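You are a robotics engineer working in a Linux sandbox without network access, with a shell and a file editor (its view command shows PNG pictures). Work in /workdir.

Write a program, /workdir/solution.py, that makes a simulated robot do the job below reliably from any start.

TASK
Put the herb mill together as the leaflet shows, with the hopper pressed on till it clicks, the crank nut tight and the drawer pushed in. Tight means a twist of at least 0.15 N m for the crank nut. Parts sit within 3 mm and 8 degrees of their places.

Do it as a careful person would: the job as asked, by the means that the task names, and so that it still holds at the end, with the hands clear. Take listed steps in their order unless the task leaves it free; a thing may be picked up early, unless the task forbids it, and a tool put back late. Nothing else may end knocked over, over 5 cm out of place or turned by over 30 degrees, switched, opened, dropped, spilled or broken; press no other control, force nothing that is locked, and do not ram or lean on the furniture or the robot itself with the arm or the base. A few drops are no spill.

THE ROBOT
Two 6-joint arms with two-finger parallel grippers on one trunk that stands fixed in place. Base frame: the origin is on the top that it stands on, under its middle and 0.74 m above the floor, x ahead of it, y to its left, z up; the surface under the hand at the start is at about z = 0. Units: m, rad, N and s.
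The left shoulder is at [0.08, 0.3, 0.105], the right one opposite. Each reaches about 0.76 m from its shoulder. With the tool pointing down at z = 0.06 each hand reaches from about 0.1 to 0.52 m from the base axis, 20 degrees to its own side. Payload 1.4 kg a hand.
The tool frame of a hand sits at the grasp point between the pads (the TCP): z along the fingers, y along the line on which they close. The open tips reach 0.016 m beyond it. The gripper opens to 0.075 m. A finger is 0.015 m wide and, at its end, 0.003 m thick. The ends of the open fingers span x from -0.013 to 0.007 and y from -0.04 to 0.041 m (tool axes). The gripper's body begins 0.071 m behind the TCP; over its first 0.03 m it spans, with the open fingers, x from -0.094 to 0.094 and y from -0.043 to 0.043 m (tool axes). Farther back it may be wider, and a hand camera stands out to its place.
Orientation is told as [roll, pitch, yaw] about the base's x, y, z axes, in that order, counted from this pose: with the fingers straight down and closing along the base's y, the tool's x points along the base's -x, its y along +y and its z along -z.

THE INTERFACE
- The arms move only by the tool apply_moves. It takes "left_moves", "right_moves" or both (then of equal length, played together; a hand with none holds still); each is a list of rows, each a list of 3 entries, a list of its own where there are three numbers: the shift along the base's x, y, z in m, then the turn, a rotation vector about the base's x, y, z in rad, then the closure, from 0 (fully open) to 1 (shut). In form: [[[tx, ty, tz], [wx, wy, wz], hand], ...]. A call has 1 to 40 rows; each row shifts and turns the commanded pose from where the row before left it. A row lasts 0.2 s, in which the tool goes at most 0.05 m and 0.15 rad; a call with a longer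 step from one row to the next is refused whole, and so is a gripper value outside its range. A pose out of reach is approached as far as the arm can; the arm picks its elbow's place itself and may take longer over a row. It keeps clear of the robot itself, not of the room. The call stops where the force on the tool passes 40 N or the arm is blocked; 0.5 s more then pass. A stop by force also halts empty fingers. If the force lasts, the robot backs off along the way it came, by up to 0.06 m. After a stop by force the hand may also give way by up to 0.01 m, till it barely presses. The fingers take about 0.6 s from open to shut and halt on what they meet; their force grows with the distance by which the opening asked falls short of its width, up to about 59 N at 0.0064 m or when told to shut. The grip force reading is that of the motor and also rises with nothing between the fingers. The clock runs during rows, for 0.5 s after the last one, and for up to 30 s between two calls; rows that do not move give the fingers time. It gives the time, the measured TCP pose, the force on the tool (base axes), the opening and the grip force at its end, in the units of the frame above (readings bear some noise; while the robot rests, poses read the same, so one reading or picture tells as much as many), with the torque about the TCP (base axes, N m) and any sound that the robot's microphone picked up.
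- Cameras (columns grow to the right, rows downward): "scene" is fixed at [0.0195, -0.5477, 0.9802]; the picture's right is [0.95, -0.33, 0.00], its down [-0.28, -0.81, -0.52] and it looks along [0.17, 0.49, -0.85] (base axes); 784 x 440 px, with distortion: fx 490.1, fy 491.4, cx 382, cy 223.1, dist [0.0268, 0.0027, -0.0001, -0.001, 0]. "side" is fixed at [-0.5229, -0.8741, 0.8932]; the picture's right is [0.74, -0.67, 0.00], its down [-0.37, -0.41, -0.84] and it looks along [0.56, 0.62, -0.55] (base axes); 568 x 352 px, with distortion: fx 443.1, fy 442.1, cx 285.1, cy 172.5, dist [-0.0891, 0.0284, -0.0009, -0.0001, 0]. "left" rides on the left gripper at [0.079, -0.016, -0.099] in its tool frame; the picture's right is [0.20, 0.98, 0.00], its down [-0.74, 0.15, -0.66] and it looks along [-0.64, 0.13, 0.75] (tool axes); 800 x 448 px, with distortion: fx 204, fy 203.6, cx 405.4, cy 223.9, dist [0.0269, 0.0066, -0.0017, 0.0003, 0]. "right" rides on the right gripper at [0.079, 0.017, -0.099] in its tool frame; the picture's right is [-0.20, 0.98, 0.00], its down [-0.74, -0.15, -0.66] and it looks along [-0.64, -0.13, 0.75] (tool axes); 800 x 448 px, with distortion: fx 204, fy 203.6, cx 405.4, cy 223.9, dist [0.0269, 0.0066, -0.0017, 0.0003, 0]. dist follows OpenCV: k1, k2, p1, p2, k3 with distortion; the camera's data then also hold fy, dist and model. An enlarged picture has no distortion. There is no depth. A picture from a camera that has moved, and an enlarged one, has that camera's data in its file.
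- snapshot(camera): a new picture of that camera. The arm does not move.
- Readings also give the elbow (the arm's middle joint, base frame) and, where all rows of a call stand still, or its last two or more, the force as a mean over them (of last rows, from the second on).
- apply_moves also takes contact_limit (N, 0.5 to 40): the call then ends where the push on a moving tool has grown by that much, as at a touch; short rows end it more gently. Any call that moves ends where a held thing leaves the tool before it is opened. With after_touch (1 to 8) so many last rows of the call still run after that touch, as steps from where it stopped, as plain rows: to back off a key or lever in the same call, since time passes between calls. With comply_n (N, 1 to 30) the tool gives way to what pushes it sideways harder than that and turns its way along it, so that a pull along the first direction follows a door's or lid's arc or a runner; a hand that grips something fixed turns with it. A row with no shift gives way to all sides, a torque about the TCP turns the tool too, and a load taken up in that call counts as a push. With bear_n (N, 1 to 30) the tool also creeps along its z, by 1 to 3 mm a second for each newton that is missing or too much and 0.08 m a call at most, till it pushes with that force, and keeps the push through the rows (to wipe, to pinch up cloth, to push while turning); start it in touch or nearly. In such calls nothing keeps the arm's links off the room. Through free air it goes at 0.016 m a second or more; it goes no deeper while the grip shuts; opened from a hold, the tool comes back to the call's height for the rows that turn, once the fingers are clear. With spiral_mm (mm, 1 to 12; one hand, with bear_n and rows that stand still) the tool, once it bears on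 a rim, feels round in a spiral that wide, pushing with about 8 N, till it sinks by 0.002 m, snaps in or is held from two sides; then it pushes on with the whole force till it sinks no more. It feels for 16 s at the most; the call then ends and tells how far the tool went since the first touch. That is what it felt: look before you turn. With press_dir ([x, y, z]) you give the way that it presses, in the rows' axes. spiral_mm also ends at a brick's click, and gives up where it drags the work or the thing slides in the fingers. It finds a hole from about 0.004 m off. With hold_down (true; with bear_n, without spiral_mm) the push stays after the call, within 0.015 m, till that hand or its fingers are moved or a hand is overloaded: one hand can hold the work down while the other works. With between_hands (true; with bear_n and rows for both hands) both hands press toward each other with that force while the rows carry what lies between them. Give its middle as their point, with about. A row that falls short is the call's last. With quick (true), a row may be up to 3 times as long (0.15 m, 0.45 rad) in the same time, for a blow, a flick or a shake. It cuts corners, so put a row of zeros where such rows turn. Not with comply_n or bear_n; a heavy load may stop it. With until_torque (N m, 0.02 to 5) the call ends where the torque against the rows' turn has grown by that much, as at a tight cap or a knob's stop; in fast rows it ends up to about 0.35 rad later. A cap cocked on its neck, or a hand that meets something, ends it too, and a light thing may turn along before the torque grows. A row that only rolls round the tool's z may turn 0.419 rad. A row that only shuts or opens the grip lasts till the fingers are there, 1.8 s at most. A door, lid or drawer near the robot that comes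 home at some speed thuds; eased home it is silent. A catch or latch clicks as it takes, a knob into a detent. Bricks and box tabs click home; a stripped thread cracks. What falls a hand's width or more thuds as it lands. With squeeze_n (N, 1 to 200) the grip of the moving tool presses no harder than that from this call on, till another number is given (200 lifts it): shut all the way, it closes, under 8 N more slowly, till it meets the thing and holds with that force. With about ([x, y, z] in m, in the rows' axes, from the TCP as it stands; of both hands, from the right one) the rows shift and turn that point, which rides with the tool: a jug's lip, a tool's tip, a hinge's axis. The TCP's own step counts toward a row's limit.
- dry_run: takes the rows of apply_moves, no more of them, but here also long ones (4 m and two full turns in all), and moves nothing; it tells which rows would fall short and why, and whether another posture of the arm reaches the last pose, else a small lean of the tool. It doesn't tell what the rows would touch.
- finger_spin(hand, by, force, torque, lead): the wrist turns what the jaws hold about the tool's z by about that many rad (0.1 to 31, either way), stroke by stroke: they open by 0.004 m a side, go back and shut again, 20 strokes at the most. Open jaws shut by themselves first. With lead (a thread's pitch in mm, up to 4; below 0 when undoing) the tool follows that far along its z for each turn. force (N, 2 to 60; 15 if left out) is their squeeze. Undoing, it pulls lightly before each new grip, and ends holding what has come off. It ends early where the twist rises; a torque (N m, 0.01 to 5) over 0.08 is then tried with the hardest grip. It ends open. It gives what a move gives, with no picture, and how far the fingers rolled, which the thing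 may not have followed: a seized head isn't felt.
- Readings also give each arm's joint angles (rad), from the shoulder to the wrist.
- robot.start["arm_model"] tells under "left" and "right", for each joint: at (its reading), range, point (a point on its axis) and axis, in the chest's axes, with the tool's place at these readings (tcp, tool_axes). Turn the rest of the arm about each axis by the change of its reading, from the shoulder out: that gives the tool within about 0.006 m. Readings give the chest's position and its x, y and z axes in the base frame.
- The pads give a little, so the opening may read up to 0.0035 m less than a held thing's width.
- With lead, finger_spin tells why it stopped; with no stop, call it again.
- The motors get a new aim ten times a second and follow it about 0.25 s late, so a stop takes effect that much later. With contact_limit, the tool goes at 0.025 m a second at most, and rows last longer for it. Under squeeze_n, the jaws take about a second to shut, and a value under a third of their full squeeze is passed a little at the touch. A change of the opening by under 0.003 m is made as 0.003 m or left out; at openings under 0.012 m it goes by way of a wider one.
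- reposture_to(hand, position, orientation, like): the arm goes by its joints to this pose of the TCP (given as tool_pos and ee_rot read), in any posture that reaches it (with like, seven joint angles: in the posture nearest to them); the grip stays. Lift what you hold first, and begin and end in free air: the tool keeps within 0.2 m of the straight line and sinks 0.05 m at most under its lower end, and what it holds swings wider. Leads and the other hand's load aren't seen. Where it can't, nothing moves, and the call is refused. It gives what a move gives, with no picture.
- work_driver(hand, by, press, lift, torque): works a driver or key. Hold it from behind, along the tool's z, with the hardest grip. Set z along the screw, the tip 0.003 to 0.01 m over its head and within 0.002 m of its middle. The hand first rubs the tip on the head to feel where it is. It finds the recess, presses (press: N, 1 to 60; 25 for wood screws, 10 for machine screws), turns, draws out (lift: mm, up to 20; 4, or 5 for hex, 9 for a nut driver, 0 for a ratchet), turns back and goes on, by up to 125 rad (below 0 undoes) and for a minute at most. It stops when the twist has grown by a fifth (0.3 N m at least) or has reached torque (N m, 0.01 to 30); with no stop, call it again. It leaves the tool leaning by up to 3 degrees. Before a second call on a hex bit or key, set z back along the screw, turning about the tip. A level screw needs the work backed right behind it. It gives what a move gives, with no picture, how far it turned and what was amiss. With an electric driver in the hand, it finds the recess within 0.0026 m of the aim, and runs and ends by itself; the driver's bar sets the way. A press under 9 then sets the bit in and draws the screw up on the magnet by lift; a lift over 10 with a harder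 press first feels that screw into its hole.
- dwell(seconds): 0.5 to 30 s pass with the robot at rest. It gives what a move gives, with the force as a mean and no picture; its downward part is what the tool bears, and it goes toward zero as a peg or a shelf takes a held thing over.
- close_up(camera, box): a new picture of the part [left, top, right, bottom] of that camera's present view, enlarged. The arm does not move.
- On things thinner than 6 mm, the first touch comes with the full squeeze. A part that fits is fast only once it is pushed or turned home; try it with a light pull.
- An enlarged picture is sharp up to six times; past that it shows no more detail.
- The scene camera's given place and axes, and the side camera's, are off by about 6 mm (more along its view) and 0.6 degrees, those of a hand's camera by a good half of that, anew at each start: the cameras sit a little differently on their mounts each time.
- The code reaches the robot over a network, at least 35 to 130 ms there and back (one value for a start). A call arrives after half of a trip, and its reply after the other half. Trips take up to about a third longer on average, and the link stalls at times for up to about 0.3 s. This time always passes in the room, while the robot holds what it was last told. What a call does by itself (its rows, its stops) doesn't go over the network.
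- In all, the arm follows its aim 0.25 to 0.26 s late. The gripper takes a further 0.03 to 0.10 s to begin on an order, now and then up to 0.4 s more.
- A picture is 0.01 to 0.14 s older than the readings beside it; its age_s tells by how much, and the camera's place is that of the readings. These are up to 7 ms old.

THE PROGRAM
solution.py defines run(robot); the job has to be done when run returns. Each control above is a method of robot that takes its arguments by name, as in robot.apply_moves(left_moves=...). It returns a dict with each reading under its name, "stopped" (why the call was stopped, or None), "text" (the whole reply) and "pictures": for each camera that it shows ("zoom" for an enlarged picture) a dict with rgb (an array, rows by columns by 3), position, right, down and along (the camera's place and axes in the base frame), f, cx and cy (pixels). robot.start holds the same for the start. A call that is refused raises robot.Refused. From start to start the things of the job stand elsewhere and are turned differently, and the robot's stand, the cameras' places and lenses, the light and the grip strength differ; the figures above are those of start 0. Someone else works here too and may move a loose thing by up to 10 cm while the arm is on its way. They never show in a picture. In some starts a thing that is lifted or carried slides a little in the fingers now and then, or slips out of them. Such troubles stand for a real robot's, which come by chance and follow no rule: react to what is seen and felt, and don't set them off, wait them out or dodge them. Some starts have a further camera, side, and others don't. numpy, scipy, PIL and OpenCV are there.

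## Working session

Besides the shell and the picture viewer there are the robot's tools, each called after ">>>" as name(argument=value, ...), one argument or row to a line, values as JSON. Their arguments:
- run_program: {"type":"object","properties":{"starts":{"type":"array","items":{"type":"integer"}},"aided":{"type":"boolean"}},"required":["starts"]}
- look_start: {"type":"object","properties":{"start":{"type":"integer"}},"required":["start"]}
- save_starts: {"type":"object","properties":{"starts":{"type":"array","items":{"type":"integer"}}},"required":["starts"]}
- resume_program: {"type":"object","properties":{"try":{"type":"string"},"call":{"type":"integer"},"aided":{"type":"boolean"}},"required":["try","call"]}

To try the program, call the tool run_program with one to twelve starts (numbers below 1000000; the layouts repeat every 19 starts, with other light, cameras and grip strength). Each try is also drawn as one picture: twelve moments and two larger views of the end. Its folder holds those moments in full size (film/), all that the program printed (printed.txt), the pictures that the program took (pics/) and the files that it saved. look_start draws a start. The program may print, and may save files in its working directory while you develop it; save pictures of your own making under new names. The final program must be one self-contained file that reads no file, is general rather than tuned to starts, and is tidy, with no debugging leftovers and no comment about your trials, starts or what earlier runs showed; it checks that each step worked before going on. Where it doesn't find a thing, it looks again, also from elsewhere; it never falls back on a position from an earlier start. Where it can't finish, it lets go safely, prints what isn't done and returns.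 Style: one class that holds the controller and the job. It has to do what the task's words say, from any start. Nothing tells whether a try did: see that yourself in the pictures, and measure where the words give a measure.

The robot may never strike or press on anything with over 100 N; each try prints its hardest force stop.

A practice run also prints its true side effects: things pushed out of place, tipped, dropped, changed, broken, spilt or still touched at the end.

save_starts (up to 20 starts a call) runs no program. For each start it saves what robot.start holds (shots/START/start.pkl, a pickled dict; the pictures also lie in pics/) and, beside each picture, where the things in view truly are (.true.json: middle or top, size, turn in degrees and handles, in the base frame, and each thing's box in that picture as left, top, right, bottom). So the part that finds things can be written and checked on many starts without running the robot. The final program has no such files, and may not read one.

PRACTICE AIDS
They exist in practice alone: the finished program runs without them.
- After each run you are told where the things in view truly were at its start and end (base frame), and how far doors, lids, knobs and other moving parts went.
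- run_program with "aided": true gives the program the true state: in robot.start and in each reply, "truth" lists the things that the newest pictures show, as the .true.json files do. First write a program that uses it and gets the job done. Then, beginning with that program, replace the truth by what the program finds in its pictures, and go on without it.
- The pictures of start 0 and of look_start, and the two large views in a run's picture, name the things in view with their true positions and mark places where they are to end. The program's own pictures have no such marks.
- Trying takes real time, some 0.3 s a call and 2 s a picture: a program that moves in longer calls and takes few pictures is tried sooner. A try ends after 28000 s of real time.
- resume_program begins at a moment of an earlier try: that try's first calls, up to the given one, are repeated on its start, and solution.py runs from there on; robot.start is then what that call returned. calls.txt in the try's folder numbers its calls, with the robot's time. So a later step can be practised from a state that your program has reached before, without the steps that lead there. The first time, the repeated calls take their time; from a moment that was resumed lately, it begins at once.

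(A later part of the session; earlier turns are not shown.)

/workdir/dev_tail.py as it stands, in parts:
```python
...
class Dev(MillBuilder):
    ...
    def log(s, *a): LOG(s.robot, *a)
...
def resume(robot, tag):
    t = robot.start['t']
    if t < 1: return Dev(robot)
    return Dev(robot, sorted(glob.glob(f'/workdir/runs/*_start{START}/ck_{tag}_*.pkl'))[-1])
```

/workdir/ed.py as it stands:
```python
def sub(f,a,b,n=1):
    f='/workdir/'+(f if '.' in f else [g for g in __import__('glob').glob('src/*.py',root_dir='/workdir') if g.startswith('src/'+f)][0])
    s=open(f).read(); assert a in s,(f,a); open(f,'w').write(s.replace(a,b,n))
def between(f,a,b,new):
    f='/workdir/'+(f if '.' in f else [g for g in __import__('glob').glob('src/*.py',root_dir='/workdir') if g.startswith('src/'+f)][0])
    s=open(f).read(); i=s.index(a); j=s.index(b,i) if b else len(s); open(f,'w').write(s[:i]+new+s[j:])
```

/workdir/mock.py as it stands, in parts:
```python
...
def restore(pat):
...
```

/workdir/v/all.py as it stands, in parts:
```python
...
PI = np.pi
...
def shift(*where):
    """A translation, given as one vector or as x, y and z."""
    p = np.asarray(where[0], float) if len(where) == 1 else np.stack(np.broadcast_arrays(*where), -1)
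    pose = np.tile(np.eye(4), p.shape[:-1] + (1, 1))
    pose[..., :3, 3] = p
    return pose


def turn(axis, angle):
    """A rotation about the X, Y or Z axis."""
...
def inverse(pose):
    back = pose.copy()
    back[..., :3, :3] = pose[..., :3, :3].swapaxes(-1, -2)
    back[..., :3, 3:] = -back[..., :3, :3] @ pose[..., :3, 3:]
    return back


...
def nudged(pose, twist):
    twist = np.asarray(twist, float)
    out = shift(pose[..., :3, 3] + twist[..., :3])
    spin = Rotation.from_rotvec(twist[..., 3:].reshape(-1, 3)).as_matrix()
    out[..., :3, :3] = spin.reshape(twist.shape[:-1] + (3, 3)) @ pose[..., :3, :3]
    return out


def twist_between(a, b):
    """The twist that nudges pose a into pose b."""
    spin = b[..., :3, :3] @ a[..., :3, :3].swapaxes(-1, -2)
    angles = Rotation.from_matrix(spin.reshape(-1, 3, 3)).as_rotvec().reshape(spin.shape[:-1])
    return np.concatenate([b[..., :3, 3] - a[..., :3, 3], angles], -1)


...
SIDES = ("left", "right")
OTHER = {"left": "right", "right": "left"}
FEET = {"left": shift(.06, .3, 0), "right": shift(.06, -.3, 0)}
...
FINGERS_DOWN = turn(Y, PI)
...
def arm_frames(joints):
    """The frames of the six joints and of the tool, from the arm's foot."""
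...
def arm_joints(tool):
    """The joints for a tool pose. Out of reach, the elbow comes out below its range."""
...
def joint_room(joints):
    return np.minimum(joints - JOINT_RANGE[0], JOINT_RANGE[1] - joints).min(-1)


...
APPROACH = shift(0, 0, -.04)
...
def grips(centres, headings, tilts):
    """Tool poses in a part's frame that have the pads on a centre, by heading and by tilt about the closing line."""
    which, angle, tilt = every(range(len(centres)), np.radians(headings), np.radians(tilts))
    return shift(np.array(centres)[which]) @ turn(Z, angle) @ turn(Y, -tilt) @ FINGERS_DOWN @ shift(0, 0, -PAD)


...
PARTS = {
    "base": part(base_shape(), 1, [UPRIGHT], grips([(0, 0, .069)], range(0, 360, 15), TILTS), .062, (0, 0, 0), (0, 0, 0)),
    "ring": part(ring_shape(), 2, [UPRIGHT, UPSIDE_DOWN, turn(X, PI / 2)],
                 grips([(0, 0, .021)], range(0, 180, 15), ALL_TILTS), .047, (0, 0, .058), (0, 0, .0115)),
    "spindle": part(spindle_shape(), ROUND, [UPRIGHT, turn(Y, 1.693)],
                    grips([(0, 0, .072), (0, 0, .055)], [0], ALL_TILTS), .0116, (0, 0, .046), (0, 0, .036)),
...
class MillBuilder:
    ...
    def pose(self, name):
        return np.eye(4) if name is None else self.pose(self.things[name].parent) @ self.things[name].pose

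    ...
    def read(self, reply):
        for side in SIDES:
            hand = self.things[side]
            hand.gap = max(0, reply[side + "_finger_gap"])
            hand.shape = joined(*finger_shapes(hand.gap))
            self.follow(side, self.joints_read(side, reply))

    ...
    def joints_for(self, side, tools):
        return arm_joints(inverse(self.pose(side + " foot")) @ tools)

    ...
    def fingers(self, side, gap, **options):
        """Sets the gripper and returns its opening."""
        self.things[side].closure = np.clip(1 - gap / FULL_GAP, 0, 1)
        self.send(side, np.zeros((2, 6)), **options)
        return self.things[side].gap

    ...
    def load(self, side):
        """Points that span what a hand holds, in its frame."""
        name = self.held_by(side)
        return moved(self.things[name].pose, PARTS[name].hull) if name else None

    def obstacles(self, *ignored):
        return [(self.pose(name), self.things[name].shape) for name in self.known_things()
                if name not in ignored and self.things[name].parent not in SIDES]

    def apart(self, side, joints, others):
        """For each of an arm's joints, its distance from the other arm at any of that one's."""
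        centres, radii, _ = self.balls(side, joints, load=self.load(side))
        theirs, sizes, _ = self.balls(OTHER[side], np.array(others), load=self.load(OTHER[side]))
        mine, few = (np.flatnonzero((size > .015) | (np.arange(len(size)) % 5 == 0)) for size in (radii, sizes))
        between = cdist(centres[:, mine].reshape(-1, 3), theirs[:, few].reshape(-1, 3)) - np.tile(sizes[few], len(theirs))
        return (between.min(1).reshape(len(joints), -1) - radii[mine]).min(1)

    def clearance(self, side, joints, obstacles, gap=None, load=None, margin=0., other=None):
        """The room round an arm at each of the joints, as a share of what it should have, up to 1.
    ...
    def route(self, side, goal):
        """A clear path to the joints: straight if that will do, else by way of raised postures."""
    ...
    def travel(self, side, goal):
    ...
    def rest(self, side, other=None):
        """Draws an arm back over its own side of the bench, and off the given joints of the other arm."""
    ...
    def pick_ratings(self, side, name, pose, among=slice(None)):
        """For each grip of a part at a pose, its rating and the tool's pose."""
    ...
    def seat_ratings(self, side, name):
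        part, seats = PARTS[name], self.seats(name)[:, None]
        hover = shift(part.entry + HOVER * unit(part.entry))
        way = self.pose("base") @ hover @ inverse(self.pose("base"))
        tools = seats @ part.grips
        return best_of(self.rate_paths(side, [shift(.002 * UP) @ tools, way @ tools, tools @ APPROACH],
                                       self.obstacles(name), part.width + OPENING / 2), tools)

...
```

```bash
cd /workdir; cat dev_tail.py; cat exp/seat.py; cat exp/e3.py | tail -30; cat mock.py; cat build.py; cat lg.sh; cat ov.py; cat ed.py
```

```text
# ================================================================ DEV
import os, pickle, time, json, glob
np.set_printoptions(precision=1, suppress=True, linewidth=200)
START = int(os.getcwd().split('start')[-1].split('_')[0]) if 'start' in os.getcwd() else 0

class Proxy:
    def __init__(s, robot): s._r, s.n, s.t, s.start, s.Refused, s.truth = robot, 0, 0, robot.start, robot.Refused, {}
    def __getattr__(s, k):
        def f(**a):
            s.n += 1; r = getattr(s._r, k)(**a); s.t = r.get('t', s.t); s.last = r
            for t in (r.get('truth') or []): s.truth[t['name']] = t
            extra = [l for l in r['text'].split('\n') if not l.startswith(('t:', 'left_', 'right_', 'chest', 'taken')) and 'joints allow' not in l and 'of its own' not in l and l.strip()]
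            if extra and k not in ('snapshot', 'close_up'): LOG(s, 'REPLY', extra)
            return r
        return f

def LOG(robot, *a):
    with open('log.txt', 'a') as f: print('%4d %6.1f' % (robot.n, robot.t), *a, file=f)

class Dev(MillBuilder):
    def __init__(s, robot, resume=None):
        robot = Proxy(robot); s.moves = []; s.k = 0
        os.makedirs('ov', exist_ok=True)
        if resume:
            s.__dict__.update(pickle.load(open(resume, 'rb'))); s.robot = robot; s.postures = looking_postures(np.random.default_rng(0))
            for h in SIDES: s.things[h].__dict__.setdefault('droop', np.zeros(6)); s.things[h].__dict__.setdefault('lag', LAG)
            robot.n = int(resume.split('_')[-1][:-4])
            for n, t in s.things.items():
                if n in PARTS and t.shape: t.shape = PARTS[n].shape
        else: super().__init__(robot)
    def log(s, *a): LOG(s.robot, *a)
    def checkpoint(s, tag):
        for v in s.lenses.values(): v.layers = {}
        pickle.dump({k: v for k, v in s.__dict__.items() if k not in ('robot', 'postures', 'moves')}, open(f'ck_{tag}_{s.robot.n}.pkl', 'wb'))
    def try_match(s, view, name):
        eye = view.eye; prior = s.pose(name); cov = s.against(name, eye + ' camera')[1]; fit = super().try_match(view, name)
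        quiet = getattr(s, 'quiet', None)
        if quiet is not None: quiet.append((support(fit), '%s%+.0f' % (name, prior[2, 2]), merit(fit)))
        if fit is None: s.log('  match', eye, name, None); return fit
        if quiet is None: s.log('  match', eye, name, 'score %.2f sur %.0f n %d' % (fit.score, fit.surprise, len(fit.marks.points)), 'd', twist_between(prior, fit.pose) * 1000, 'sd', np.sqrt(np.diag(cov)) * 1000, 'px/mm %.1f' % (fit.marks.scale / 1000))
        view.__dict__.setdefault('drawn', []).append((pixels(view, moved(fit.pose, fit.marks.points)), fit.score, name, support(fit)))
        im = view.rgb[..., ::-1].copy(); best = {}
        for d in view.drawn:
            if d[2] not in best or d[3] > best[d[2]][3]: best[d[2]] = d
        if quiet is not None: best = {0: max(best.values(), key=lambda d: d[3])}
        for uv, sc, _, _ in best.values():
            for u in uv: cv2.circle(im, tuple(int(round(a * 16)) for a in np.clip(u, -99, 9999)), 16, (255, 255, 0) if sc > .3 else (255, 0, 255), -1, cv2.LINE_AA, 4)
        view.__dict__.setdefault('n', s.robot.n)
        cv2.putText(im, '%d %s ' % (view.n, eye[0]) + ' '.join('%s %.2f' % (d[2], d[1]) for d in best.values()), (4, 28), 0, 1, (0, 255, 255), 2)
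        cv2.imwrite('ov/%04d.jpg' % view.n, im)
        return fit
    def drive(s, side, path, *a, **k):
        h = s.things[side]; before = (h.reading.copy(), h.aim.copy(), h.sense.copy()); goal = s.tools_at(side, path[-1]); p0 = s.pose(side)
        try: return super().drive(side, path, *a, **k)
        finally:
            s.moves.append((side, *before, h.reading.copy(), h.aim.copy(), h.sense.copy(), path[-1] - h.joints, dict(k)))
            s.log('drive', side, 'by', (goal - p0)[:3, 3] * 1000, 'to', goal[:3, 3] * 1000, 'err', twist_between(goal, s.pose(side)) * 1000, 'dq', (h.joints - path[-1]) * 1000, 'F', np.array(s.robot.last[side + '_ft_force']), k or '')
    def finish(s): pickle.dump(s.moves, open('moves.pkl', 'wb')); s.log('cpu', time.process_time())
    def err(s, name):
        t = s.robot.truth.get(NAME[name])
        if not t or name not in s.known_things(): return '?'
        P = s.pose(name); e = (moved(P, PARTS[name].middle) - t['centre']) * 1000
        return '%s tilt %.0f/%s yaw %.0f/%s' % (e, np.degrees(np.arccos(np.clip(P[2, 2], -1, 1))), t.get('tilt'), np.degrees(heading(P)), t.get('yaw'))
    def identify(s, place, names):
        s.quiet = []; r = super().identify(place, names); q, s.quiet = s.quiet, None
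        s.log('IDENT', names, place * 1000, '->', r, s.err(r) if r else '', ' '.join('%s:%.0f/%.2f' % (n, u, m) for u, n, m in sorted([max(e for e in q[:-1] if e[1] == k) for k in {e[1] for e in q[:-1]}], reverse=True)[:3] + q[-1:]))
        return r
NAME={'base':'mill base','ring':'ring burr','spindle':'burr spindle','hopper':'mill hopper','bush':'bearing bush','lid':'hopper lid','crank':'mill crank','nut':'crank nut','drawer':'mill drawer'}
def rel(b, name, target, other='base'):
    R = b.pose('base')[:3, :3]; t = twist_between(target, b.pose(name)); sd = np.sqrt(np.diag(b.against(name, other)[1]))
    return 'off %s sd %s' % (t * 1000, sd * 1000)
def search_all(b):
    b.get_bearings()
    x,y=every(np.arange(-.22,.34,.06),np.arange(-.48,.49,.06)); keep=(x<.17)|(np.abs(y)>.2)
    b.search(moved(b.pose('bench'),np.c_[x,y,0*x][keep]),8)
    for s in SIDES: b.rest(s)
    b.checkpoint('found')
def resume(robot, tag):
    t = robot.start['t']
    if t < 1: return Dev(robot)
    return Dev(robot, sorted(glob.glob(f'/workdir/runs/*_start{START}/ck_{tag}_*.pkl'))[-1])
GATES={'ring':[(.0115,'base',.0007)],'spindle':[(.036,'base',.003),(.02,'base',.0015),(.008,'base',.0007)],
 'hopper':[(.101,'spindle',.005),(.063,'spindle',.002),(.0375,'spindle',.002),(.024,'base',.002),(.0115,'base',.0007)],
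 'bush':[(.062,'spindle',.0015),(.048,'spindle',.001),(.0365,'spindle',.0007),(.0075,'hopper',.0007)],
 'lid':[(.0465,'spindle',.0015),(.0325,'spindle',.001),(.021,'spindle',.0007),(.0055,'spindle',.001)],
 'crank':[(.0255,'spindle',.0007),(.0115,'spindle',.0005)],'nut':[(.0135,'spindle',.0005)]}
def plan(b,name):
    opts=[]
    for side in SIDES:
        p,pt=b.pick_ratings(side,name,b.pose(name)); q,qt=b.seat_ratings(side,name); i=(p*q).argmax(); opts.append((p[i]*q[i],side,pt[i],qt[i],i))
    r,side,pt,qt,i=max(opts,key=lambda o:o[0]); g=PARTS[name].grips[i]; b.log('PLAN',name,r,side,'tilt',np.degrees(np.arctan2(-g[2,0],-g[2,2])))
    return side,pt,inverse(b.pose('base')@PARTS[name].seat)@qt@inverse(g)
def spin(b): return 'spindle tip %s'%(moved(inverse(b.pose('base'))@b.pose('spindle'),(0,0,.113))*1000)
def seat(b,side,name,like,last=-.002):
    part,other=PARTS[name],OTHER[side]; mouth=.038*(name=='hopper')
    def target(h,guide):
        T=b.pose('base')@shift(h*unit(part.entry))@part.seat@like
        if guide=='base': return T
        p=moved(inverse(b.pose(guide))@T,(0,0,mouth)); p[2]=0
        if name=='hopper': p*=max(0,1-.002/(norm(p)+1e-9))
        return shift(-b.pose(guide)[:3,:3]@p)@T
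    def tool(h,guide): return target(h,guide)@inverse(b.things[name].pose)
    e=norm(part.entry); path=b.joints_for(side,np.array([tool(e+HOVER,'base'),tool(0,'base')]))
    b.make_room(side,path); b.travel(side,path[0])
    pts=np.vstack([moved(target(h,'base'),part.hull) for h in (0,e+HOVER)])
    ok=b.face(other,pts,[name,*b.fitted,'base'],distance=.17,elevation=.45,across=b.pose(side+' camera')[:3,3],beside=path); b.log('watcher',ok)
    def both(h,guide,tag):
        names=[guide,name] if name in('ring','spindle','hopper') or guide=='hopper' else [guide,name]
        pts=np.vstack([moved(target(k,guide),part.hull) for k in (h-.012,h)])
        if name=='spindle': names=['base','ring',name]
        if name=='hopper' and guide=='spindle': pts=np.vstack([pts,moved(b.pose('spindle'),PARTS['spindle'].hull)])
        for eye in (side,other): b.look(eye,*names,points=pts)
        b.log(tag,'%.1f'%(h*1000),rel(b,name,target(h,guide),guide),spin(b) if 'spindle' in b.fitted else '')
        return twist_between(target(h,guide),b.pose(name))
    def wobble():
        if 'spindle' in b.fitted: b.loosen('spindle',spread(.0002,.0002,.0001,*[.004 if 'bush' in b.fitted else .025]*2,.0001))
    b.loosen(name,spread(*[.001]*3,*[.02]*3))
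    both(e+HOVER,GATES[name][0][1],'HOVER')
    for h,guide,tol in GATES[name]:
        for attempt in range(3):
            for k in range(4):
                b.line(side,tool(h+.003,guide),pace=.4,free=h==e); wobble() if h<e else 0
                if norm(both(h+.003,guide,'LINEUP')[:2])<tol: break
            b.line(side,tool(h-.005,guide),pace=.3,free=False); wobble()
            if both(h-.005,guide,'PUSHED')[2]<.003: break
            r=b.send(side,np.zeros((3,6)),bear_n=6,spiral_mm=3,press_dir=[0,0,-1]); b.log('SPIRAL',r['stopped'],r[side+'_ft_force']); b.things[side].aim=b.things[side].reading; wobble()
            if both(h-.005,guide,'SPIRALLED')[2]<.003: break
    if last is None: return
    b.line(side,tool(last,'base'),pace=.3,free=False); wobble(); both(0,'base' if name in('ring','spindle','hopper') else 'hopper','DOWN')
    b.fingers(side,part.width+OPENING/2); b.put(name,b.pose(name),spread(*[.001]*2,.002,*[.07 if name=='spindle' else .02]*2,.001),'base'); b.fitted.append(name)
    b.line(side,b.pose(side)@APPROACH)
    for eye in (side,other): b.look(eye,'base',name)
    b.log('END',name,rel(b,name,target(0,'base')),b.err(name),b.err('base'),spin(b))
    b.checkpoint(name)
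        for eye in (side,other): b.look(eye,*names,points=pts)
        b.log(tag,'%.1f'%(h*1000),rel(b,name,target(h,guide),guide),spin(b) if 'spindle' in b.fitted else '')
        return twist_between(target(h,guide),b.pose(name))
    def wobble():
        if 'spindle' in b.fitted: b.loosen('spindle',spread(.0002,.0002,.0001,*[.004 if 'bush' in b.fitted else .025]*2,.0001))
    b.loosen(name,spread(*[.001]*3,*[.02]*3))
    both(e+HOVER,GATES[name][0][1],'HOVER')
    for h,guide,tol in GATES[name]:
        for attempt in range(3):
            for k in range(4):
                b.line(side,tool(h+.003,guide),pace=.4,free=h==e); wobble() if h<e else 0
                if norm(both(h+.003,guide,'LINEUP')[:2])<tol: break
            b.line(side,tool(h-.005,guide),pace=.3,free=False); wobble()
            if both(h-.005,guide,'PUSHED')[2]<.003: break
            r=b.send(side,np.zeros((3,6)),bear_n=6,spiral_mm=3,press_dir=[0,0,-1]); b.log('SPIRAL',r['stopped'],r[side+'_ft_force']); b.things[side].aim=b.things[side].reading; wobble()
            if both(h-.005,guide,'SPIRALLED')[2]<.003: break
    if last is None: return
    b.line(side,tool(last,'base'),pace=.3,free=False); wobble(); both(0,'base' if name in('ring','spindle','hopper') else 'hopper','DOWN')
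    b.fingers(side,part.width+OPENING/2); b.put(name,b.pose(name),spread(*[.001]*2,.002,*[.07 if name=='spindle' else .02]*2,.001),'base'); b.fitted.append(name)
    b.line(side,b.pose(side)@APPROACH)
    for eye in (side,other): b.look(eye,'base',name)
    b.log('END',name,rel(b,name,target(0,'base')),b.err(name),b.err('base'),spin(b))
    b.checkpoint(name)
def run(robot):
    b=resume(robot,'ring'); b.fitted=['ring']
    try:
        for name in ('spindle','hopper'):
            side,pt,like=plan(b,name); b.pick(side,name,pt); b.log('gap',b.things[side].gap*1000,b.err(name)); b.checkpoint('held'+name)
            seat(b,side,name,like)
    finally: b.finish()
from core import *
NAME={'base':'mill base','ring':'ring burr','spindle':'burr spindle','hopper':'mill hopper','bush':'bearing bush','lid':'hopper lid','crank':'mill crank','nut':'crank nut','drawer':'mill drawer'}
MID={'base':(0,-.013,.035),'ring':(0,0,.012),'spindle':(0,0,.0565),'hopper':(0,0,.03),'bush':(0,0,.0094),'lid':(0,0,.0105),'crank':(.0375,0,.017),'nut':(0,0,.007),'drawer':(0,0,.0187)}
def true_bench(k):
    b=[t for t in truth(k) if t['name']=='parts board']; c=np.mean([t['centre'] for t in b],0)
    return shift(c[0],c[1],0)@turn(Z,np.radians(b[0]['yaw']+90))
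def true_pose(t,n,B=None):
    R=turn(Z,np.radians(t.get('yaw',0))); tilt=np.radians(t.get('tilt',0))
    if tilt>1: R=R@turn(Y,tilt)
    elif tilt and B is not None:
        p=moved(inverse(B),t['centre']); e=np.array([p[0],abs(p[1])-.29])/BOARD_HALF
        d=np.array([np.sign(e[0]),0,0]) if abs(e[0])>abs(e[1]) else np.array([0,np.sign(e[1])*np.sign(p[1]),0])
        R=nudged(R,np.r_[0,0,0,np.cross(UP,d)*tilt])
    return shift(t['centre'])@R@shift(-np.array(MID[n]))
class Mock:
    class Refused(Exception): pass
    def __init__(s,k):
        s.start=pickle.load(open(f'/workdir/shots/{k%19}/start.pkl','rb')); s.q={h:MillBuilder.joints_read(h,s.start) for h in SIDES}
        s.cmd={h:arm_frames(s.q[h])[-1] for h in SIDES}; s.gap={h:.075 for h in SIDES}; s.n=0; s.t=0; s.width={h:0 for h in SIDES}
    def reply(s):
        r={'stopped':None,'text':'','t':s.t}
        for h in SIDES:
            T=FEET[h]@arm_frames(s.q[h])[-1]@inverse(FINGERS_DOWN); r[h+'_tool_pos']=T[:3,3]; r[h+'_ee_rot']=Rotation.from_matrix(T[:3,:3]).as_euler('xyz'); r[h+'_finger_gap']=s.gap[h]; r[h+'_ft_force']=[0,0,0]
        return r
    def apply_moves(s,**a):
        s.n+=1
        for h in SIDES:
            for p,w,g in a.get(h+'_moves',[]):
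                assert norm(p)<=.05 and norm(w)<=.15 and 0<=g<=1,(p,w,g)
                s.cmd[h]=nudged(s.cmd[h],np.r_[p,w]); c=arm_joints(s.cmd[h]); s.q[h]=np.clip(s.q[h],c-LAG,c+LAG); s.gap[h]=max(s.width[h],.075*(1-g)); s.t+=.2
                if joint_room(c)<-.02: print('   LIMIT',h,c)
        s.t+=.6; return s.reply()
    def snapshot(s,camera): s.n+=1; return {'pictures':s.start['pictures']}
    def close_up(s,camera,box): s.n+=1; return {'pictures':{'zoom':s.start['pictures'][camera]}}
def restore(pat):
    f=sorted(glob.glob('/workdir/runs/'+pat))[-1]; k=int(f.split('start')[1].split('/')[0].split('_')[0]); b=MillBuilder(Mock(k)); fresh=b.things
    b.__dict__.update(pickle.load(open(f,'rb')))
    for n,t in b.things.items():
        if n in PARTS and t.shape: t.shape=PARTS[n].shape
        if n in SIDES:
            for key,v in vars(fresh[n]).items(): t.__dict__.setdefault(key,v)
            b.robot.q[n]=t.reading.copy(); b.robot.cmd[n]=arm_frames(t.aim)[-1]; b.robot.gap[n]=t.gap
    return b
import sys,glob
src=''.join(open(f).read() for f in sorted(glob.glob('/workdir/src/*.py')))
if len(sys.argv)>1:
    src+=open('/workdir/dev_tail.py').read()+'\n'+open(sys.argv[1]).read()
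open('/workdir/solution.py','w').write(src); compile(src,'solution.py','exec'); print(len(src.split('\n')),'lines')
#!/bin/bash
# lg.sh RUN_K [regex to keep] [from] [to]
d=runs/${1%_*}_start${1#*_}; awk -v a=${3:-0} -v b=${4:-99999} '$1>=a && $1<=b' $d/log.txt | grep -E "${2:-.}" | sed "s/{.pace.: 0\.[0-9]*}//; s/{.pace.: 0\.[0-9]*, /{/; s/  */ /g; s/\[ /[/g; s/ \]/]/g" | cut -c1-${W:-190}
import sys,cv2,numpy as np,glob,os
# usage: ov.py RUN_startK cols width first [last | more...]   overlays by call number
if os.path.exists('v/a.png'): os.remove('v/a.png')
d='runs/'+sys.argv[1].replace('_','_start'); cols=int(sys.argv[2]); w=int(sys.argv[3]); fs=sorted(glob.glob(d+'/ov/*.jpg')); sel=[]
for a in sys.argv[4:]:
    lo,hi=(a.split('-')*2)[:2]; sel+=[f for f in fs if int(lo)<=int(os.path.basename(f)[:4])<=int(hi)]
ims=[cv2.resize(cv2.imread(f),(w,int(w*.56)),interpolation=cv2.INTER_AREA) for f in sel]
while len(ims)%cols: ims.append(ims[0]*0)
cv2.imwrite('v/a.png',np.vstack([np.hstack(ims[i:i+cols]) for i in range(0,len(ims),cols)]))
def sub(f,a,b,n=1):
    f='/workdir/'+(f if '.' in f else [g for g in __import__('glob').glob('src/*.py',root_dir='/workdir') if g.startswith('src/'+f)][0])
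    s=open(f).read(); assert a in s,(f,a); open(f,'w').write(s.replace(a,b,n))
def between(f,a,b,new):
    f='/workdir/'+(f if '.' in f else [g for g in __import__('glob').glob('src/*.py',root_dir='/workdir') if g.startswith('src/'+f)][0])
    s=open(f).read(); i=s.index(a); j=s.index(b,i) if b else len(s); open(f,'w').write(s[:i]+new+s[j:])
```

```bash
cd /workdir; ls v pics runs exp; cat shots/0/pics/*scene*.true.json | python3 -c "
import json,sys
d=json.load(sys.stdin)
for t in (d if isinstance(d,list) else d.get('things',d)): print(t)" | cut -c1-260
```

```text
exp:
e1.py
e2.py
e3.py
seat.py

pics:

runs:
002_start3
003_start0
004_start0
005_start0
005_start10
005_start8
006_start10
006_start14
006_start16
006_start5
007_start0
007_start16
007_start8
008_start0
008_start16
008_start8
009_start0
009_start3
011_start10
011_start14
011_start19
011_start25
011_start27
011_start32
012_start0
012_start10
012_start2
012_start5
013_start0
013_start5
014_start0
015_start0

v:
a.png
a1.png
a2.png
all.py
b.png
bush.png
c.png
crank.png
drawer.png
hopper.png
lid.png
nut.png
ring.png
sc0.png
sc1.png
sc2.png
sc3.png
spindle.png
{'name': 'mill base', 'centre': [0.356, -0.025, 0.035], 'size': [0.15, 0.15, 0.07], 'yaw': -60.0, 'tilt': 0, 'foot_top_z': [0.0, 0.07], 'box': [401, 179, 491, 243]}
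{'name': 'ring burr', 'centre': [0.2, 0.041, 0.012], 'size': [0.06, 0.047, 0.024], 'yaw': -126.0, 'tilt': 0, 'foot_top_z': [0.0, 0.024], 'box': [362, 202, 384, 227]}
{'name': 'burr spindle', 'centre': [0.13, 0.167, 0.056], 'size': [0.031, 0.031, 0.113], 'yaw': 5.0, 'tilt': 0, 'foot_top_z': [0.0, 0.113], 'box': [323, 152, 336, 186]}
{'name': 'bearing bush', 'centre': [0.327, -0.212, 0.018], 'size': [0.023, 0.023, 0.019], 'yaw': -63.0, 'tilt': 0, 'foot_top_z': [0.008, 0.027]}
{'name': 'hopper lid', 'centre': [0.378, -0.376, 0.019], 'size': [0.09, 0.09, 0.021], 'yaw': 75.0, 'tilt': 0, 'foot_top_z': [0.008, 0.029], 'box': [503, 337, 551, 384]}
{'name': 'mill crank', 'centre': [0.145, -0.132, 0.017], 'size': [0.098, 0.023, 0.034], 'yaw': 58.0, 'tilt': 0, 'foot_top_z': [0.0, 0.034], 'box': [362, 261, 383, 310]}
{'name': 'mill drawer', 'centre': [0.37, 0.364, 0.027], 'size': [0.084, 0.113, 0.038], 'yaw': 150.0, 'tilt': 0, 'foot_top_z': [0.008, 0.046], 'box': [379, 79, 414, 119]}
{'name': 'mill hopper', 'centre': [0.253, 0.221, 0.038], 'size': [0.09, 0.09, 0.06], 'yaw': -71.0, 'tilt': 0, 'foot_top_z': [0.008, 0.068], 'box': [351, 121, 389, 162]}
{'name': 'crank nut', 'centre': [0.293, -0.415, 0.015], 'size': [0.026, 0.026, 0.014], 'yaw': -161.0, 'tilt': 0, 'foot_top_z': [0.008, 0.022], 'box': [488, 386, 504, 402]}
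{'name': 'parts board', 'centre': [0.316, 0.277, 0.009], 'size': [0.3, 0.33, 0.018], 'yaw': -90.0, 'tilt': 0, 'foot_top_z': [0.0, 0.018], 'box': [311, 77, 468, 193]}
{'name': 'parts board', 'centre': [0.318, -0.303, 0.004], 'size': [0.3, 0.33, 0.008], 'yaw': -90.0, 'tilt': 0, 'foot_top_z': [0.0, 0.008], 'box': [380, 267, 593, 444]}
{'name': 'leaflet', 'centre': [0.578, -0.012, 0.133], 'size': [0.42, 0.193, 0.265], 'yaw': -90.0, 'tilt': 0, 'foot_top_z': [0.0, 0.265], 'box': [458, 38, 655, 279]}
```

View /workdir/start0/pics/000_scene.png

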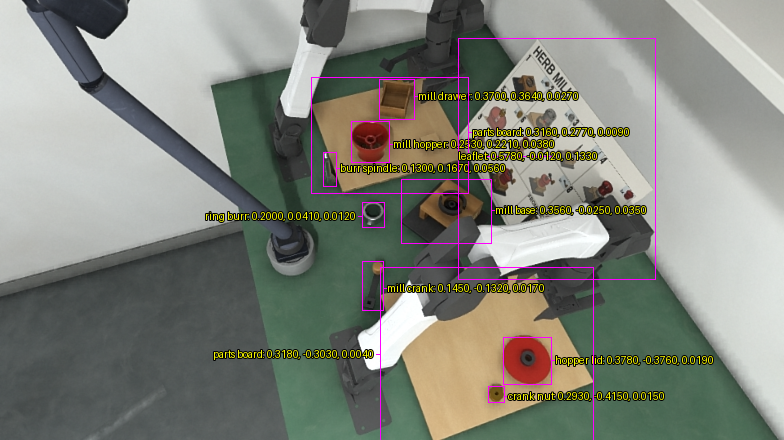

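```bash
cd /workdir; cat core.py; ./lg.sh 015_0; cat > t1.py <<'E'
from mock import *
np.set_printoptions(precision=2,suppress=True,linewidth=200)
b=restore('014_start0/ck_ring*'); name='spindle'
for side in SIDES:
    p,pt=b.pick_ratings(side,name,b.pose(name)); q,qt=b.seat_ratings(side,name); i=(p*q).argmax(); print(side,p[i],q[i],i); g=PARTS[name].grips[i]; print('tilt',np.degrees(np.arctan2(-g[2,0],-g[2,2])),pt[i])
    goal=b.joints_for(side,pt[i]@APPROACH); print('goal',goal,'start',b.things[side].joints)
    b.things[side].gap=.03
    print(b.clearance(side,np.array([b.things[side].joints,goal]),b.obstacles(),margin=.025), b.apart(side,np.array([b.things[side].joints,goal]),[b.things[OTHER[side]].joints]))
    print(b.route(side,goal))
E
python3 t1.py
```

```text
import glob,os,json,pickle,time,sys
exec(compile(''.join(open(f).read() for f in sorted(glob.glob('/workdir/src/*.py'))),'/workdir/v/all.py','exec'))
open('/workdir/v/all.py','w').write(''.join(open(f).read() for f in sorted(glob.glob('/workdir/src/*.py'))))
np.set_printoptions(precision=4,suppress=True,linewidth=170)
def load(f):
    p=json.load(open(f[:-4]+'.json')); p['rgb']=cv2.imread(f)[...,::-1].copy(); return p
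def camT(p):
    T=shift(p['position']); T[:3,:3]=Rotation.from_matrix(np.array([p['right'],p['down'],p['along']]).T).as_matrix(); return T
def runpics(run):
    d=sorted(glob.glob('/workdir/runs/'+run+'*'))[0]
    return sorted([f for f in glob.glob(f'{d}/pics/*.png') if not os.path.basename(f).startswith('000')],key=lambda f:int(os.path.basename(f).split('_')[0]))
def grid(ims,cols,name='v/a.png',w=None):
    if w: ims=[cv2.resize(i,(w,int(w*.56)),interpolation=cv2.INTER_AREA) for i in ims]
    ims=list(ims)
    while len(ims)%cols: ims.append(ims[0]*0)
    cv2.imwrite(name,np.vstack([np.hstack(ims[i:i+cols]) for i in range(0,len(ims),cols)]))
def truth(k):
    out=[]
    for f in glob.glob(f'/workdir/shots/{k%19}/pics/000_*.true.json'):
        for t in json.load(open(f))['things']:
            if not any(t['name']==o['name'] and t['centre']==o['centre'] for o in out): out.append(t)
    return out
def drawfit(v,fits,text=''):
    im=v.rgb[...,::-1].copy()
    for fit in fits:
        if fit is None: continue
        for u in pixels(v,moved(fit.pose,fit.marks.points)): cv2.circle(im,tuple(int(round(a*16)) for a in np.clip(u,-99,9999)),18,(255,255,0) if fit.score>.3 else (255,0,255),-1,cv2.LINE_AA,4)
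    cv2.putText(im,text,(4,24),0,.8,(0,255,255),2); return im
NOCOVER=np.zeros((0,3,3))
 108 0.0 PLAN spindle 0.999892683511948 left tilt 30.000000000000004
 110 199.1 drive right by [-96.1 -279.9 123.6] to [258.5 -302.8 257.6] err [-1.7 1.3 2.6 -0.5 -17.6 -0.4] dq [11.1 -15.4 1.5 -3.7 7.5 8.8] F [0.8 1.9 2.5] 
 111 200.5 drive left by [-0. 0. 40.] to [346.3 189.5 159.7] err [0.1 -0.4 -1. 1.1 5.8 -0.1] dq [-1.7 5.1 -1.8 1.7 -1. -1.7] F [0.6 0.6 -2.9] 
 111 200.5 cpu 1.868168696
left 0.9999384447779468 0.999954235916983 76
tilt 30.000000000000004 [[-0.44  0.87  0.24  0.13]
 [ 0.75  0.5  -0.43  0.17]
 [-0.49 -0.01 -0.87  0.06]
 [ 0.    0.    0.    1.  ]]
goal [-1.04 -0.94  2.48  1.1   0.02 -0.01] start [-0.06  0.1   1.86  0.99  0.55 -0.09]
[1.   0.56] [0.15 0.19]
None
right 0.9872210834403441 0.9996477445133712 32
tilt 60.00000000000001 [[-0.01 -1.   -0.    0.13]
 [-0.5  -0.    0.87  0.16]
 [-0.87  0.01 -0.5   0.08]
 [ 0.    0.    0.    1.  ]]
goal [ 1.34  0.01  2.27 -0.17 -0.21 -0.1 ] start [0.76 0.43 1.27 1.19 0.12 0.5 ]
[1. 1.] [0.15 0.12]
[[ 1.34  0.01  2.27 -0.17 -0.21 -0.1 ]]
```

```bash
cd /workdir; cat > t_e.py <<'E'
from ed import *
between('g','    def route(self','    def travel(self','''    def route(self, side, goal):
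        """A clear path to the joints: straight if that will do, else where two trees of raised postures meet."""
        start, obstacles = self.things[side].joints, self.obstacles()

        def room(joints):
            return self.clearance(side, joints, obstacles, load=self.load(side), margin=.025,
                                  other=[self.things[OTHER[side]].joints])

        def clear(a, b):
            steps = np.linspace(a, b, int(norm(b - a) / .05) + 5)
            needed = np.minimum.reduce([np.minimum(.8, end - .1 + 2 * norm(steps - joints, axis=1))
                                        for end, joints in zip(ends, (start, goal))])
            return all((room(steps[first::4]) > needed[first::4]).all() for first in (2, 0, 1, 3))

        def shortened(path):
            last = next(k for k in range(len(path) - 1, 0, -1) if k == 1 or clear(path[0], path[k]))
            return [path[last]] + (shortened(path[last:]) if last < len(path) - 1 else [])

        ends, trees = room(np.array([start, goal])), ([[start]], [[goal]])
        if ends[1] < 0:
            return None
        if clear(start, goal):
            return [goal]
        for k in range(160):
            mine, theirs = trees[k % 2], trees[1 - k % 2]
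            branch = mine[int(self.rng.random() ** .5 * len(mine))]
            steps = branch[-1] + self.rng.normal(size=(12, 6)) * self.rng.uniform(.05, .3)
            step = steps[np.where(joint_room(steps) > .06, arm_frames(steps)[-1][:, Z, 3], 0).argmax()]
            if joint_room(step) > .06 and clear(branch[-1], step):
                mine.append(branch + [step])
                facing = min(theirs, key=lambda other: norm(other[-1] - step) + 3 * self.rng.random())
                if clear(step, facing[-1]):
                    return shortened((mine[-1] + facing[::-1])[::-1 if k % 2 else 1])
        return None

''')
E
python3 t_e.py; cat > t1.py <<'E'
from mock import *
np.set_printoptions(precision=2,suppress=True,linewidth=200)
b=restore('014_start0/ck_ring*')
for name in ('spindle','hopper','drawer','crank'):
  for side in SIDES:
    p,pt=b.pick_ratings(side,name,b.pose(name)); i=p.argmax()
    goal=b.joints_for(side,pt[i]@APPROACH); b.things[side].gap=.03
    if p[i]>0:
      for k in range(3):
        t=time.time(); r=b.route(side,goal); print(name,side,None if r is None else (len(r),round(float(norm(np.diff([b.things[side].joints,*r],axis=0),axis=1).sum()),2)),'%.2f'%norm(goal-b.things[side].joints),'%.2fs'%(time.time()-t))
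E
python3 t1.py
```

```text
spindle left None 1.65 1.75s
spindle left (2, 2.17) 1.65 0.79s
spindle left None 1.65 1.97s
spindle right (1, 1.95) 1.95 0.03s
spindle right (1, 1.95) 1.95 0.02s
spindle right (1, 1.95) 1.95 0.02s
hopper left (1, 0.7) 0.70 0.02s
hopper left (1, 0.7) 0.70 0.02s
hopper left (1, 0.7) 0.70 0.02s
hopper right None 0.94 0.00s
hopper right None 0.94 0.00s
hopper right None 0.94 0.00s
crank left None 1.76 0.01s
crank left None 1.76 0.00s
crank left None 1.76 0.00s
crank right (1, 1.43) 1.43 0.02s
crank right (1, 1.43) 1.43 0.02s
crank right (1, 1.43) 1.43 0.02s
```

```bash
cd /workdir; cat > t_e.py <<'E'
from ed import *
between('g','            steps = branch[-1] + self.rng','                mine.append(','''            twists = (self.rng.normal(size=(16, 6)) * [1, 1, .7, 5, 5, 5] + [0, 0, .7, 0, 0, 0]) * self.rng.uniform(.01, .06)
            steps = arm_joints(nudged(arm_frames(branch[-1])[-1], twists))
            steps = steps[(joint_room(steps) > .06) & (room(steps) > min(.8, room(branch[-1][None])[0]))]
            if len(steps) and clear(branch[-1], step := steps[0]):
''')
sub('g','range(160)','range(80)')
E
python3 t_e.py; python3 t1.py | head -3; python3 - <<'E'
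exec(open('t1.py').read().split('for name')[0])
side='left'; b.things[side].gap=.03
p,pt=b.pick_ratings(side,'spindle',b.pose('spindle')); goal=b.joints_for(side,pt[p.argmax()]@APPROACH)
for k in range(12):
    t=time.time(); r=b.route(side,goal); print(None if r is None else (len(r),round(float(norm(np.diff([b.things[side].joints,*r],axis=0),axis=1).sum()),2)),'%.2fs'%(time.time()-t))
E
```

```text
spindle left None 1.65 1.75s
spindle left (3, 2.36) 1.65 0.47s
spindle left (4, 3.49) 1.65 0.28s
None 1.86s
(3, 2.36) 0.48s
(4, 3.49) 0.27s
(3, 2.35) 0.27s
(4, 3.99) 0.54s
(3, 2.44) 0.67s
(2, 2.17) 0.37s
(2, 2.0) 0.18s
(3, 2.79) 0.50s
(2, 1.97) 1.56s
(3, 2.64) 0.13s
(3, 3.5) 1.73s
```

```bash
cd /workdir; sed -i 's/for k in range(80):/for k in range(150):/' src/g_motion.py; python3 build.py exp/e3.py
```

```text
1627 lines
```

>>> resume_program(
  try="014_start0",
  call=108,
  aided=true,
)

```text
start 0: the program crashed; ended at 200 s after 2 calls; force stops 0; side effects: none; picture: runs/016_start0/film.png
truly, at the start (base frame, m): mill base middle [0.356, -0.025, 0.035], turned -60.0 degrees; ring burr middle [0.2, 0.041, 0.012], turned -126.0 degrees; burr spindle middle [0.13, 0.167, 0.056], turned 5.0 degrees; bearing bush middle [0.327, -0.212, 0.018], turned -63.0 degrees; hopper lid middle [0.378, -0.376, 0.019], turned 75.0 degrees; mill crank middle [0.145, -0.132, 0.017], turned 58.0 degrees; mill drawer middle [0.37, 0.364, 0.027], turned 150.0 degrees; mill hopper middle [0.253, 0.221, 0.038], turned -71.0 degrees; crank nut middle [0.293, -0.415, 0.015], turned -161.0 degrees; parts board middle [0.316, 0.277, 0.009], turned -90.0 degrees; parts board middle [0.318, -0.303, 0.004], turned -90.0 degrees; leaflet middle [0.578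, -0.012, 0.133], turned -90.0 degrees
truly, at the end (base frame, m): mill base middle [0.356, -0.025, 0.035], turned -60.0 degrees; ring burr middle [0.366, -0.019, 0.07], turned 120.0 degrees; burr spindle middle [0.13, 0.167, 0.056], turned 5.0 degrees; bearing bush middle [0.327, -0.212, 0.018], turned -63.0 degrees; hopper lid middle [0.378, -0.376, 0.019], turned 75.0 degrees; mill crank middle [0.145, -0.132, 0.017], turned 58.0 degrees; mill drawer middle [0.37, 0.364, 0.027], turned 150.0 degrees; mill hopper middle [0.253, 0.221, 0.038], turned -71.0 degrees; crank nut middle [0.293, -0.415, 0.015], turned -161.0 degrees; leaflet middle [0.578, -0.012, 0.133], turned -90.0 degrees; parts board middle [0.316, 0.277, 0.009], turned -90.0 degrees; parts board middle [0.318, -0.303, 0.004], turned -90.0 degrees
Traceback (most recent call last):
  File "solution.py", line 1624, in run
    side,pt,like=plan(b,name); b.pick(side,name,pt); b.log('gap',b.things[side].gap*1000,b.err(name)); b.checkpoint('held'+name)
                               ~~~~~~^^^^^^^^^^^^^^
  File "solution.py", line 1472, in pick
    self.travel(side, self.joints_for(side, tool @ APPROACH))
    ~~~~~~~~~~~^^^^^^^^^^^^^^^^^^^^^^^^^^^^^^^^^^^^^^^^^^^^^^
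  File "solution.py", line 1205, in travel
    self.drive(side, path)
    ~~~~~~~~~~^^^^^^^^^^^^
  File "solution.py", line 1538, in drive
    try: return super().drive(side, path, *a, **k)
                ~~~~~~~~~~~~~^^^^^^^^^^^^^^^^^^^^^
  File "solution.py", line 1065, in drive
    reply = self.send(side, twists, **options)
  File "solution.py", line 1044, in send
    raise Setback(f"the {side} arm can't get there")
<run_path>.Setback: the left arm can't get there
```

```bash
cd /workdir; W=600 ./lg.sh 016_0; cat runs/016_start0/calls.txt | tail -3 | cut -c1-600
```

```text
 108 0.0 PLAN spindle 0.999892683511948 left tilt 30.000000000000004
 110 200.3 REPLY ["left hand out of reach, approached as far as the arm can: row 13 (row 13: the arm would meet the robot's body; short by 0.007 m and 0.017 rad)"]
 110 200.3 drive left by [-226.4 -3.4 -20.5] to [120. 186.1 99.4] err [-9.5 9. 22.7 -27.9 136.6 146.8] dq [158.4 27.4 -107.2 133. 117.1 -49.2] F [2.6 1.2 2.6] 
 110 200.3 cpu 3.302331351
108 193.1 s close_up
109 195.1 s apply_moves
110 200.3 s apply_moves
```

```bash
cd /workdir; cat > exp/e4.py <<'E'
def probe(b,side,goal,out,tag):
    h=b.things[side]; qs=np.linspace(h.aim,goal,41); P=arm_frames(qs)[-1]; tw=twist_between(P[:-1],P[1:])
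    try: r=b.robot._r.dry_run(**{side+'_moves':[[t[:3].tolist(),t[3:].tolist(),float(h.closure)] for t in tw]})
    except Exception as e: r={'text':'EXC '+str(e)}
    out.append((tag,side,qs,b.things[OTHER[side]].reading.copy(),b.things[OTHER[side]].aim.copy(),h.closure,b.things[OTHER[side]].closure,r['text']))
def run(robot):
    b=resume(robot,'ring'); rng=np.random.default_rng(1); out=[]
    try:
        for s in SIDES: b.rest(s)
        n=0
        while n<110:
            side=SIDES[n%2]; c=FEET[side][:3,3] if n<80 else np.zeros(3)
            T=shift(c+rng.uniform([-.05,-.15,.0],[.15,.15,.15]))@turn(Z,rng.uniform(-PI,PI))@turn(Y,rng.uniform(0,.9))@turn(Z,rng.uniform(-PI,PI))@FINGERS_DOWN
            q=arm_joints(inverse(FEET[side])@T)
            if joint_room(q)>.05: probe(b,side,q,out,'body'); n+=1
        for k in range(4):
            side=SIDES[k%2]; o=OTHER[side]; b.rest(side); b.fingers(o,[.02,.02,.075,.0][k]); b.fingers(side,[.02,.075,.02,.02][k])
            T=shift(.34,-.02,.16)@turn(Z,[.9,-.9,.5,-1.2][k])@turn(Y,-[.45,.6,.9,.6][k])@FINGERS_DOWN
            q=b.joints_for(o,T); b.log(q,joint_room(q)); b.travel(o,q); n=0
            while n<45:
                T=shift(np.array([.34,-.02,.15])+rng.normal(size=3)*[.03,.03,.02])@turn(Z,rng.uniform(-PI,PI))@turn(Y,rng.uniform(0,1.4))@turn(Z,rng.uniform(-PI,PI))@FINGERS_DOWN
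                q=arm_joints(inverse(FEET[side])@T)
                if joint_room(q)>.05: probe(b,side,q,out,'arm'); n+=1
    finally: pickle.dump(out,open('probes.pkl','wb'))
E
python3 build.py exp/e4.py
```

```text
1591 lines
```

>>> resume_program(
  try="014_start0",
  call=108,
)

```text
start 0: the program ran to its end; ended at 251 s after 307 calls; force stops 0; side effects: none; picture: runs/017_start0/film.png
truly, at the start (base frame, m): mill base middle [0.356, -0.025, 0.035], turned -60.0 degrees; ring burr middle [0.2, 0.041, 0.012], turned -126.0 degrees; burr spindle middle [0.13, 0.167, 0.056], turned 5.0 degrees; bearing bush middle [0.327, -0.212, 0.018], turned -63.0 degrees; hopper lid middle [0.378, -0.376, 0.019], turned 75.0 degrees; mill crank middle [0.145, -0.132, 0.017], turned 58.0 degrees; mill drawer middle [0.37, 0.364, 0.027], turned 150.0 degrees; mill hopper middle [0.253, 0.221, 0.038], turned -71.0 degrees; crank nut middle [0.293, -0.415, 0.015], turned -161.0 degrees; parts board middle [0.316, 0.277, 0.009], turned -90.0 degrees; parts board middle [0.318, -0.303, 0.004], turned -90.0 degrees; leaflet middle [0.578, -0.012, 0.133], turned -90.0 degrees
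truly, at the end (base frame, m): mill base middle [0.356, -0.025, 0.035], turned -60.0 degrees; ring burr middle [0.366, -0.019, 0.07], turned 120.0 degrees; burr spindle middle [0.13, 0.167, 0.056], turned 5.0 degrees; bearing bush middle [0.327, -0.212, 0.018], turned -63.0 degrees; hopper lid middle [0.378, -0.376, 0.019], turned 75.0 degrees; mill crank middle [0.145, -0.132, 0.017], turned 58.0 degrees; mill drawer middle [0.37, 0.364, 0.027], turned 150.0 degrees; mill hopper middle [0.253, 0.221, 0.038], turned -71.0 degrees; crank nut middle [0.293, -0.415, 0.015], turned -161.0 degrees; leaflet middle [0.578, -0.012, 0.133], turned -90.0 degrees; parts board middle [0.318, -0.303, 0.004], turned -90.0 degrees; parts board middle [0.316, 0.277, 0.009], turned -90.0 degrees
```

```bash
cd /workdir; python3 - <<'E'
import pickle,re,collections
o=pickle.load(open('runs/017_start0/probes.pkl','rb'))
for i in (0,1,2,85,120,121,122): print(o[i][0],o[i][-1][:520].replace('\n',' | ')); print()
E
```

```text
body left hand would fall short: row 38, 39, 40 (row 38: the arm would meet the robot's body; short by 0.006 m and 0.052 rad; no clear posture reaches the last pose from here; it does with the tool turned by [-0.506, 0.0, -0.14] rad about the base axes)

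body right hand would fall short: row 31, 32, 33, 34, 35, 36, 37, 38, 39, 40 (row 31: the arm would meet the robot's body; short by 0.006 m and 0.035 rad; no clear posture reaches the last pose from here)

body every row is in reach

body right hand would fall short: row 35, 36, 37, 38, 39, 40 (row 35: the arm would meet the robot's body; short by 0.01 m and 0.052 rad; no clear posture reaches the last pose from here; it does with the tool turned by [0.506, 0.122, 0.0] rad about the base axes)

arm every row is in reach

arm left hand would fall short: row 25, 26, 27, 28, 29, 30, 31, 32, 33, 34, 35, 36, 37, 38, 39, 40 (row 25: the arm would meet the other arm; short by 0.01 m and 0.052 rad; no clear posture reaches the last pose from here; it does with the tool turned by [-0.14, -0.087, -0.209] rad about the base axes)

arm left hand would fall short: row 31, 32, 33, 34, 35, 36, 37, 38, 39, 40 (row 31: the arm would meet the other arm; short by 0.008 m and 0.017 rad; no clear posture reaches the last pose from here; it does with the tool turned by [-0.419, -0.227, -0.227] rad about the base axes)
```

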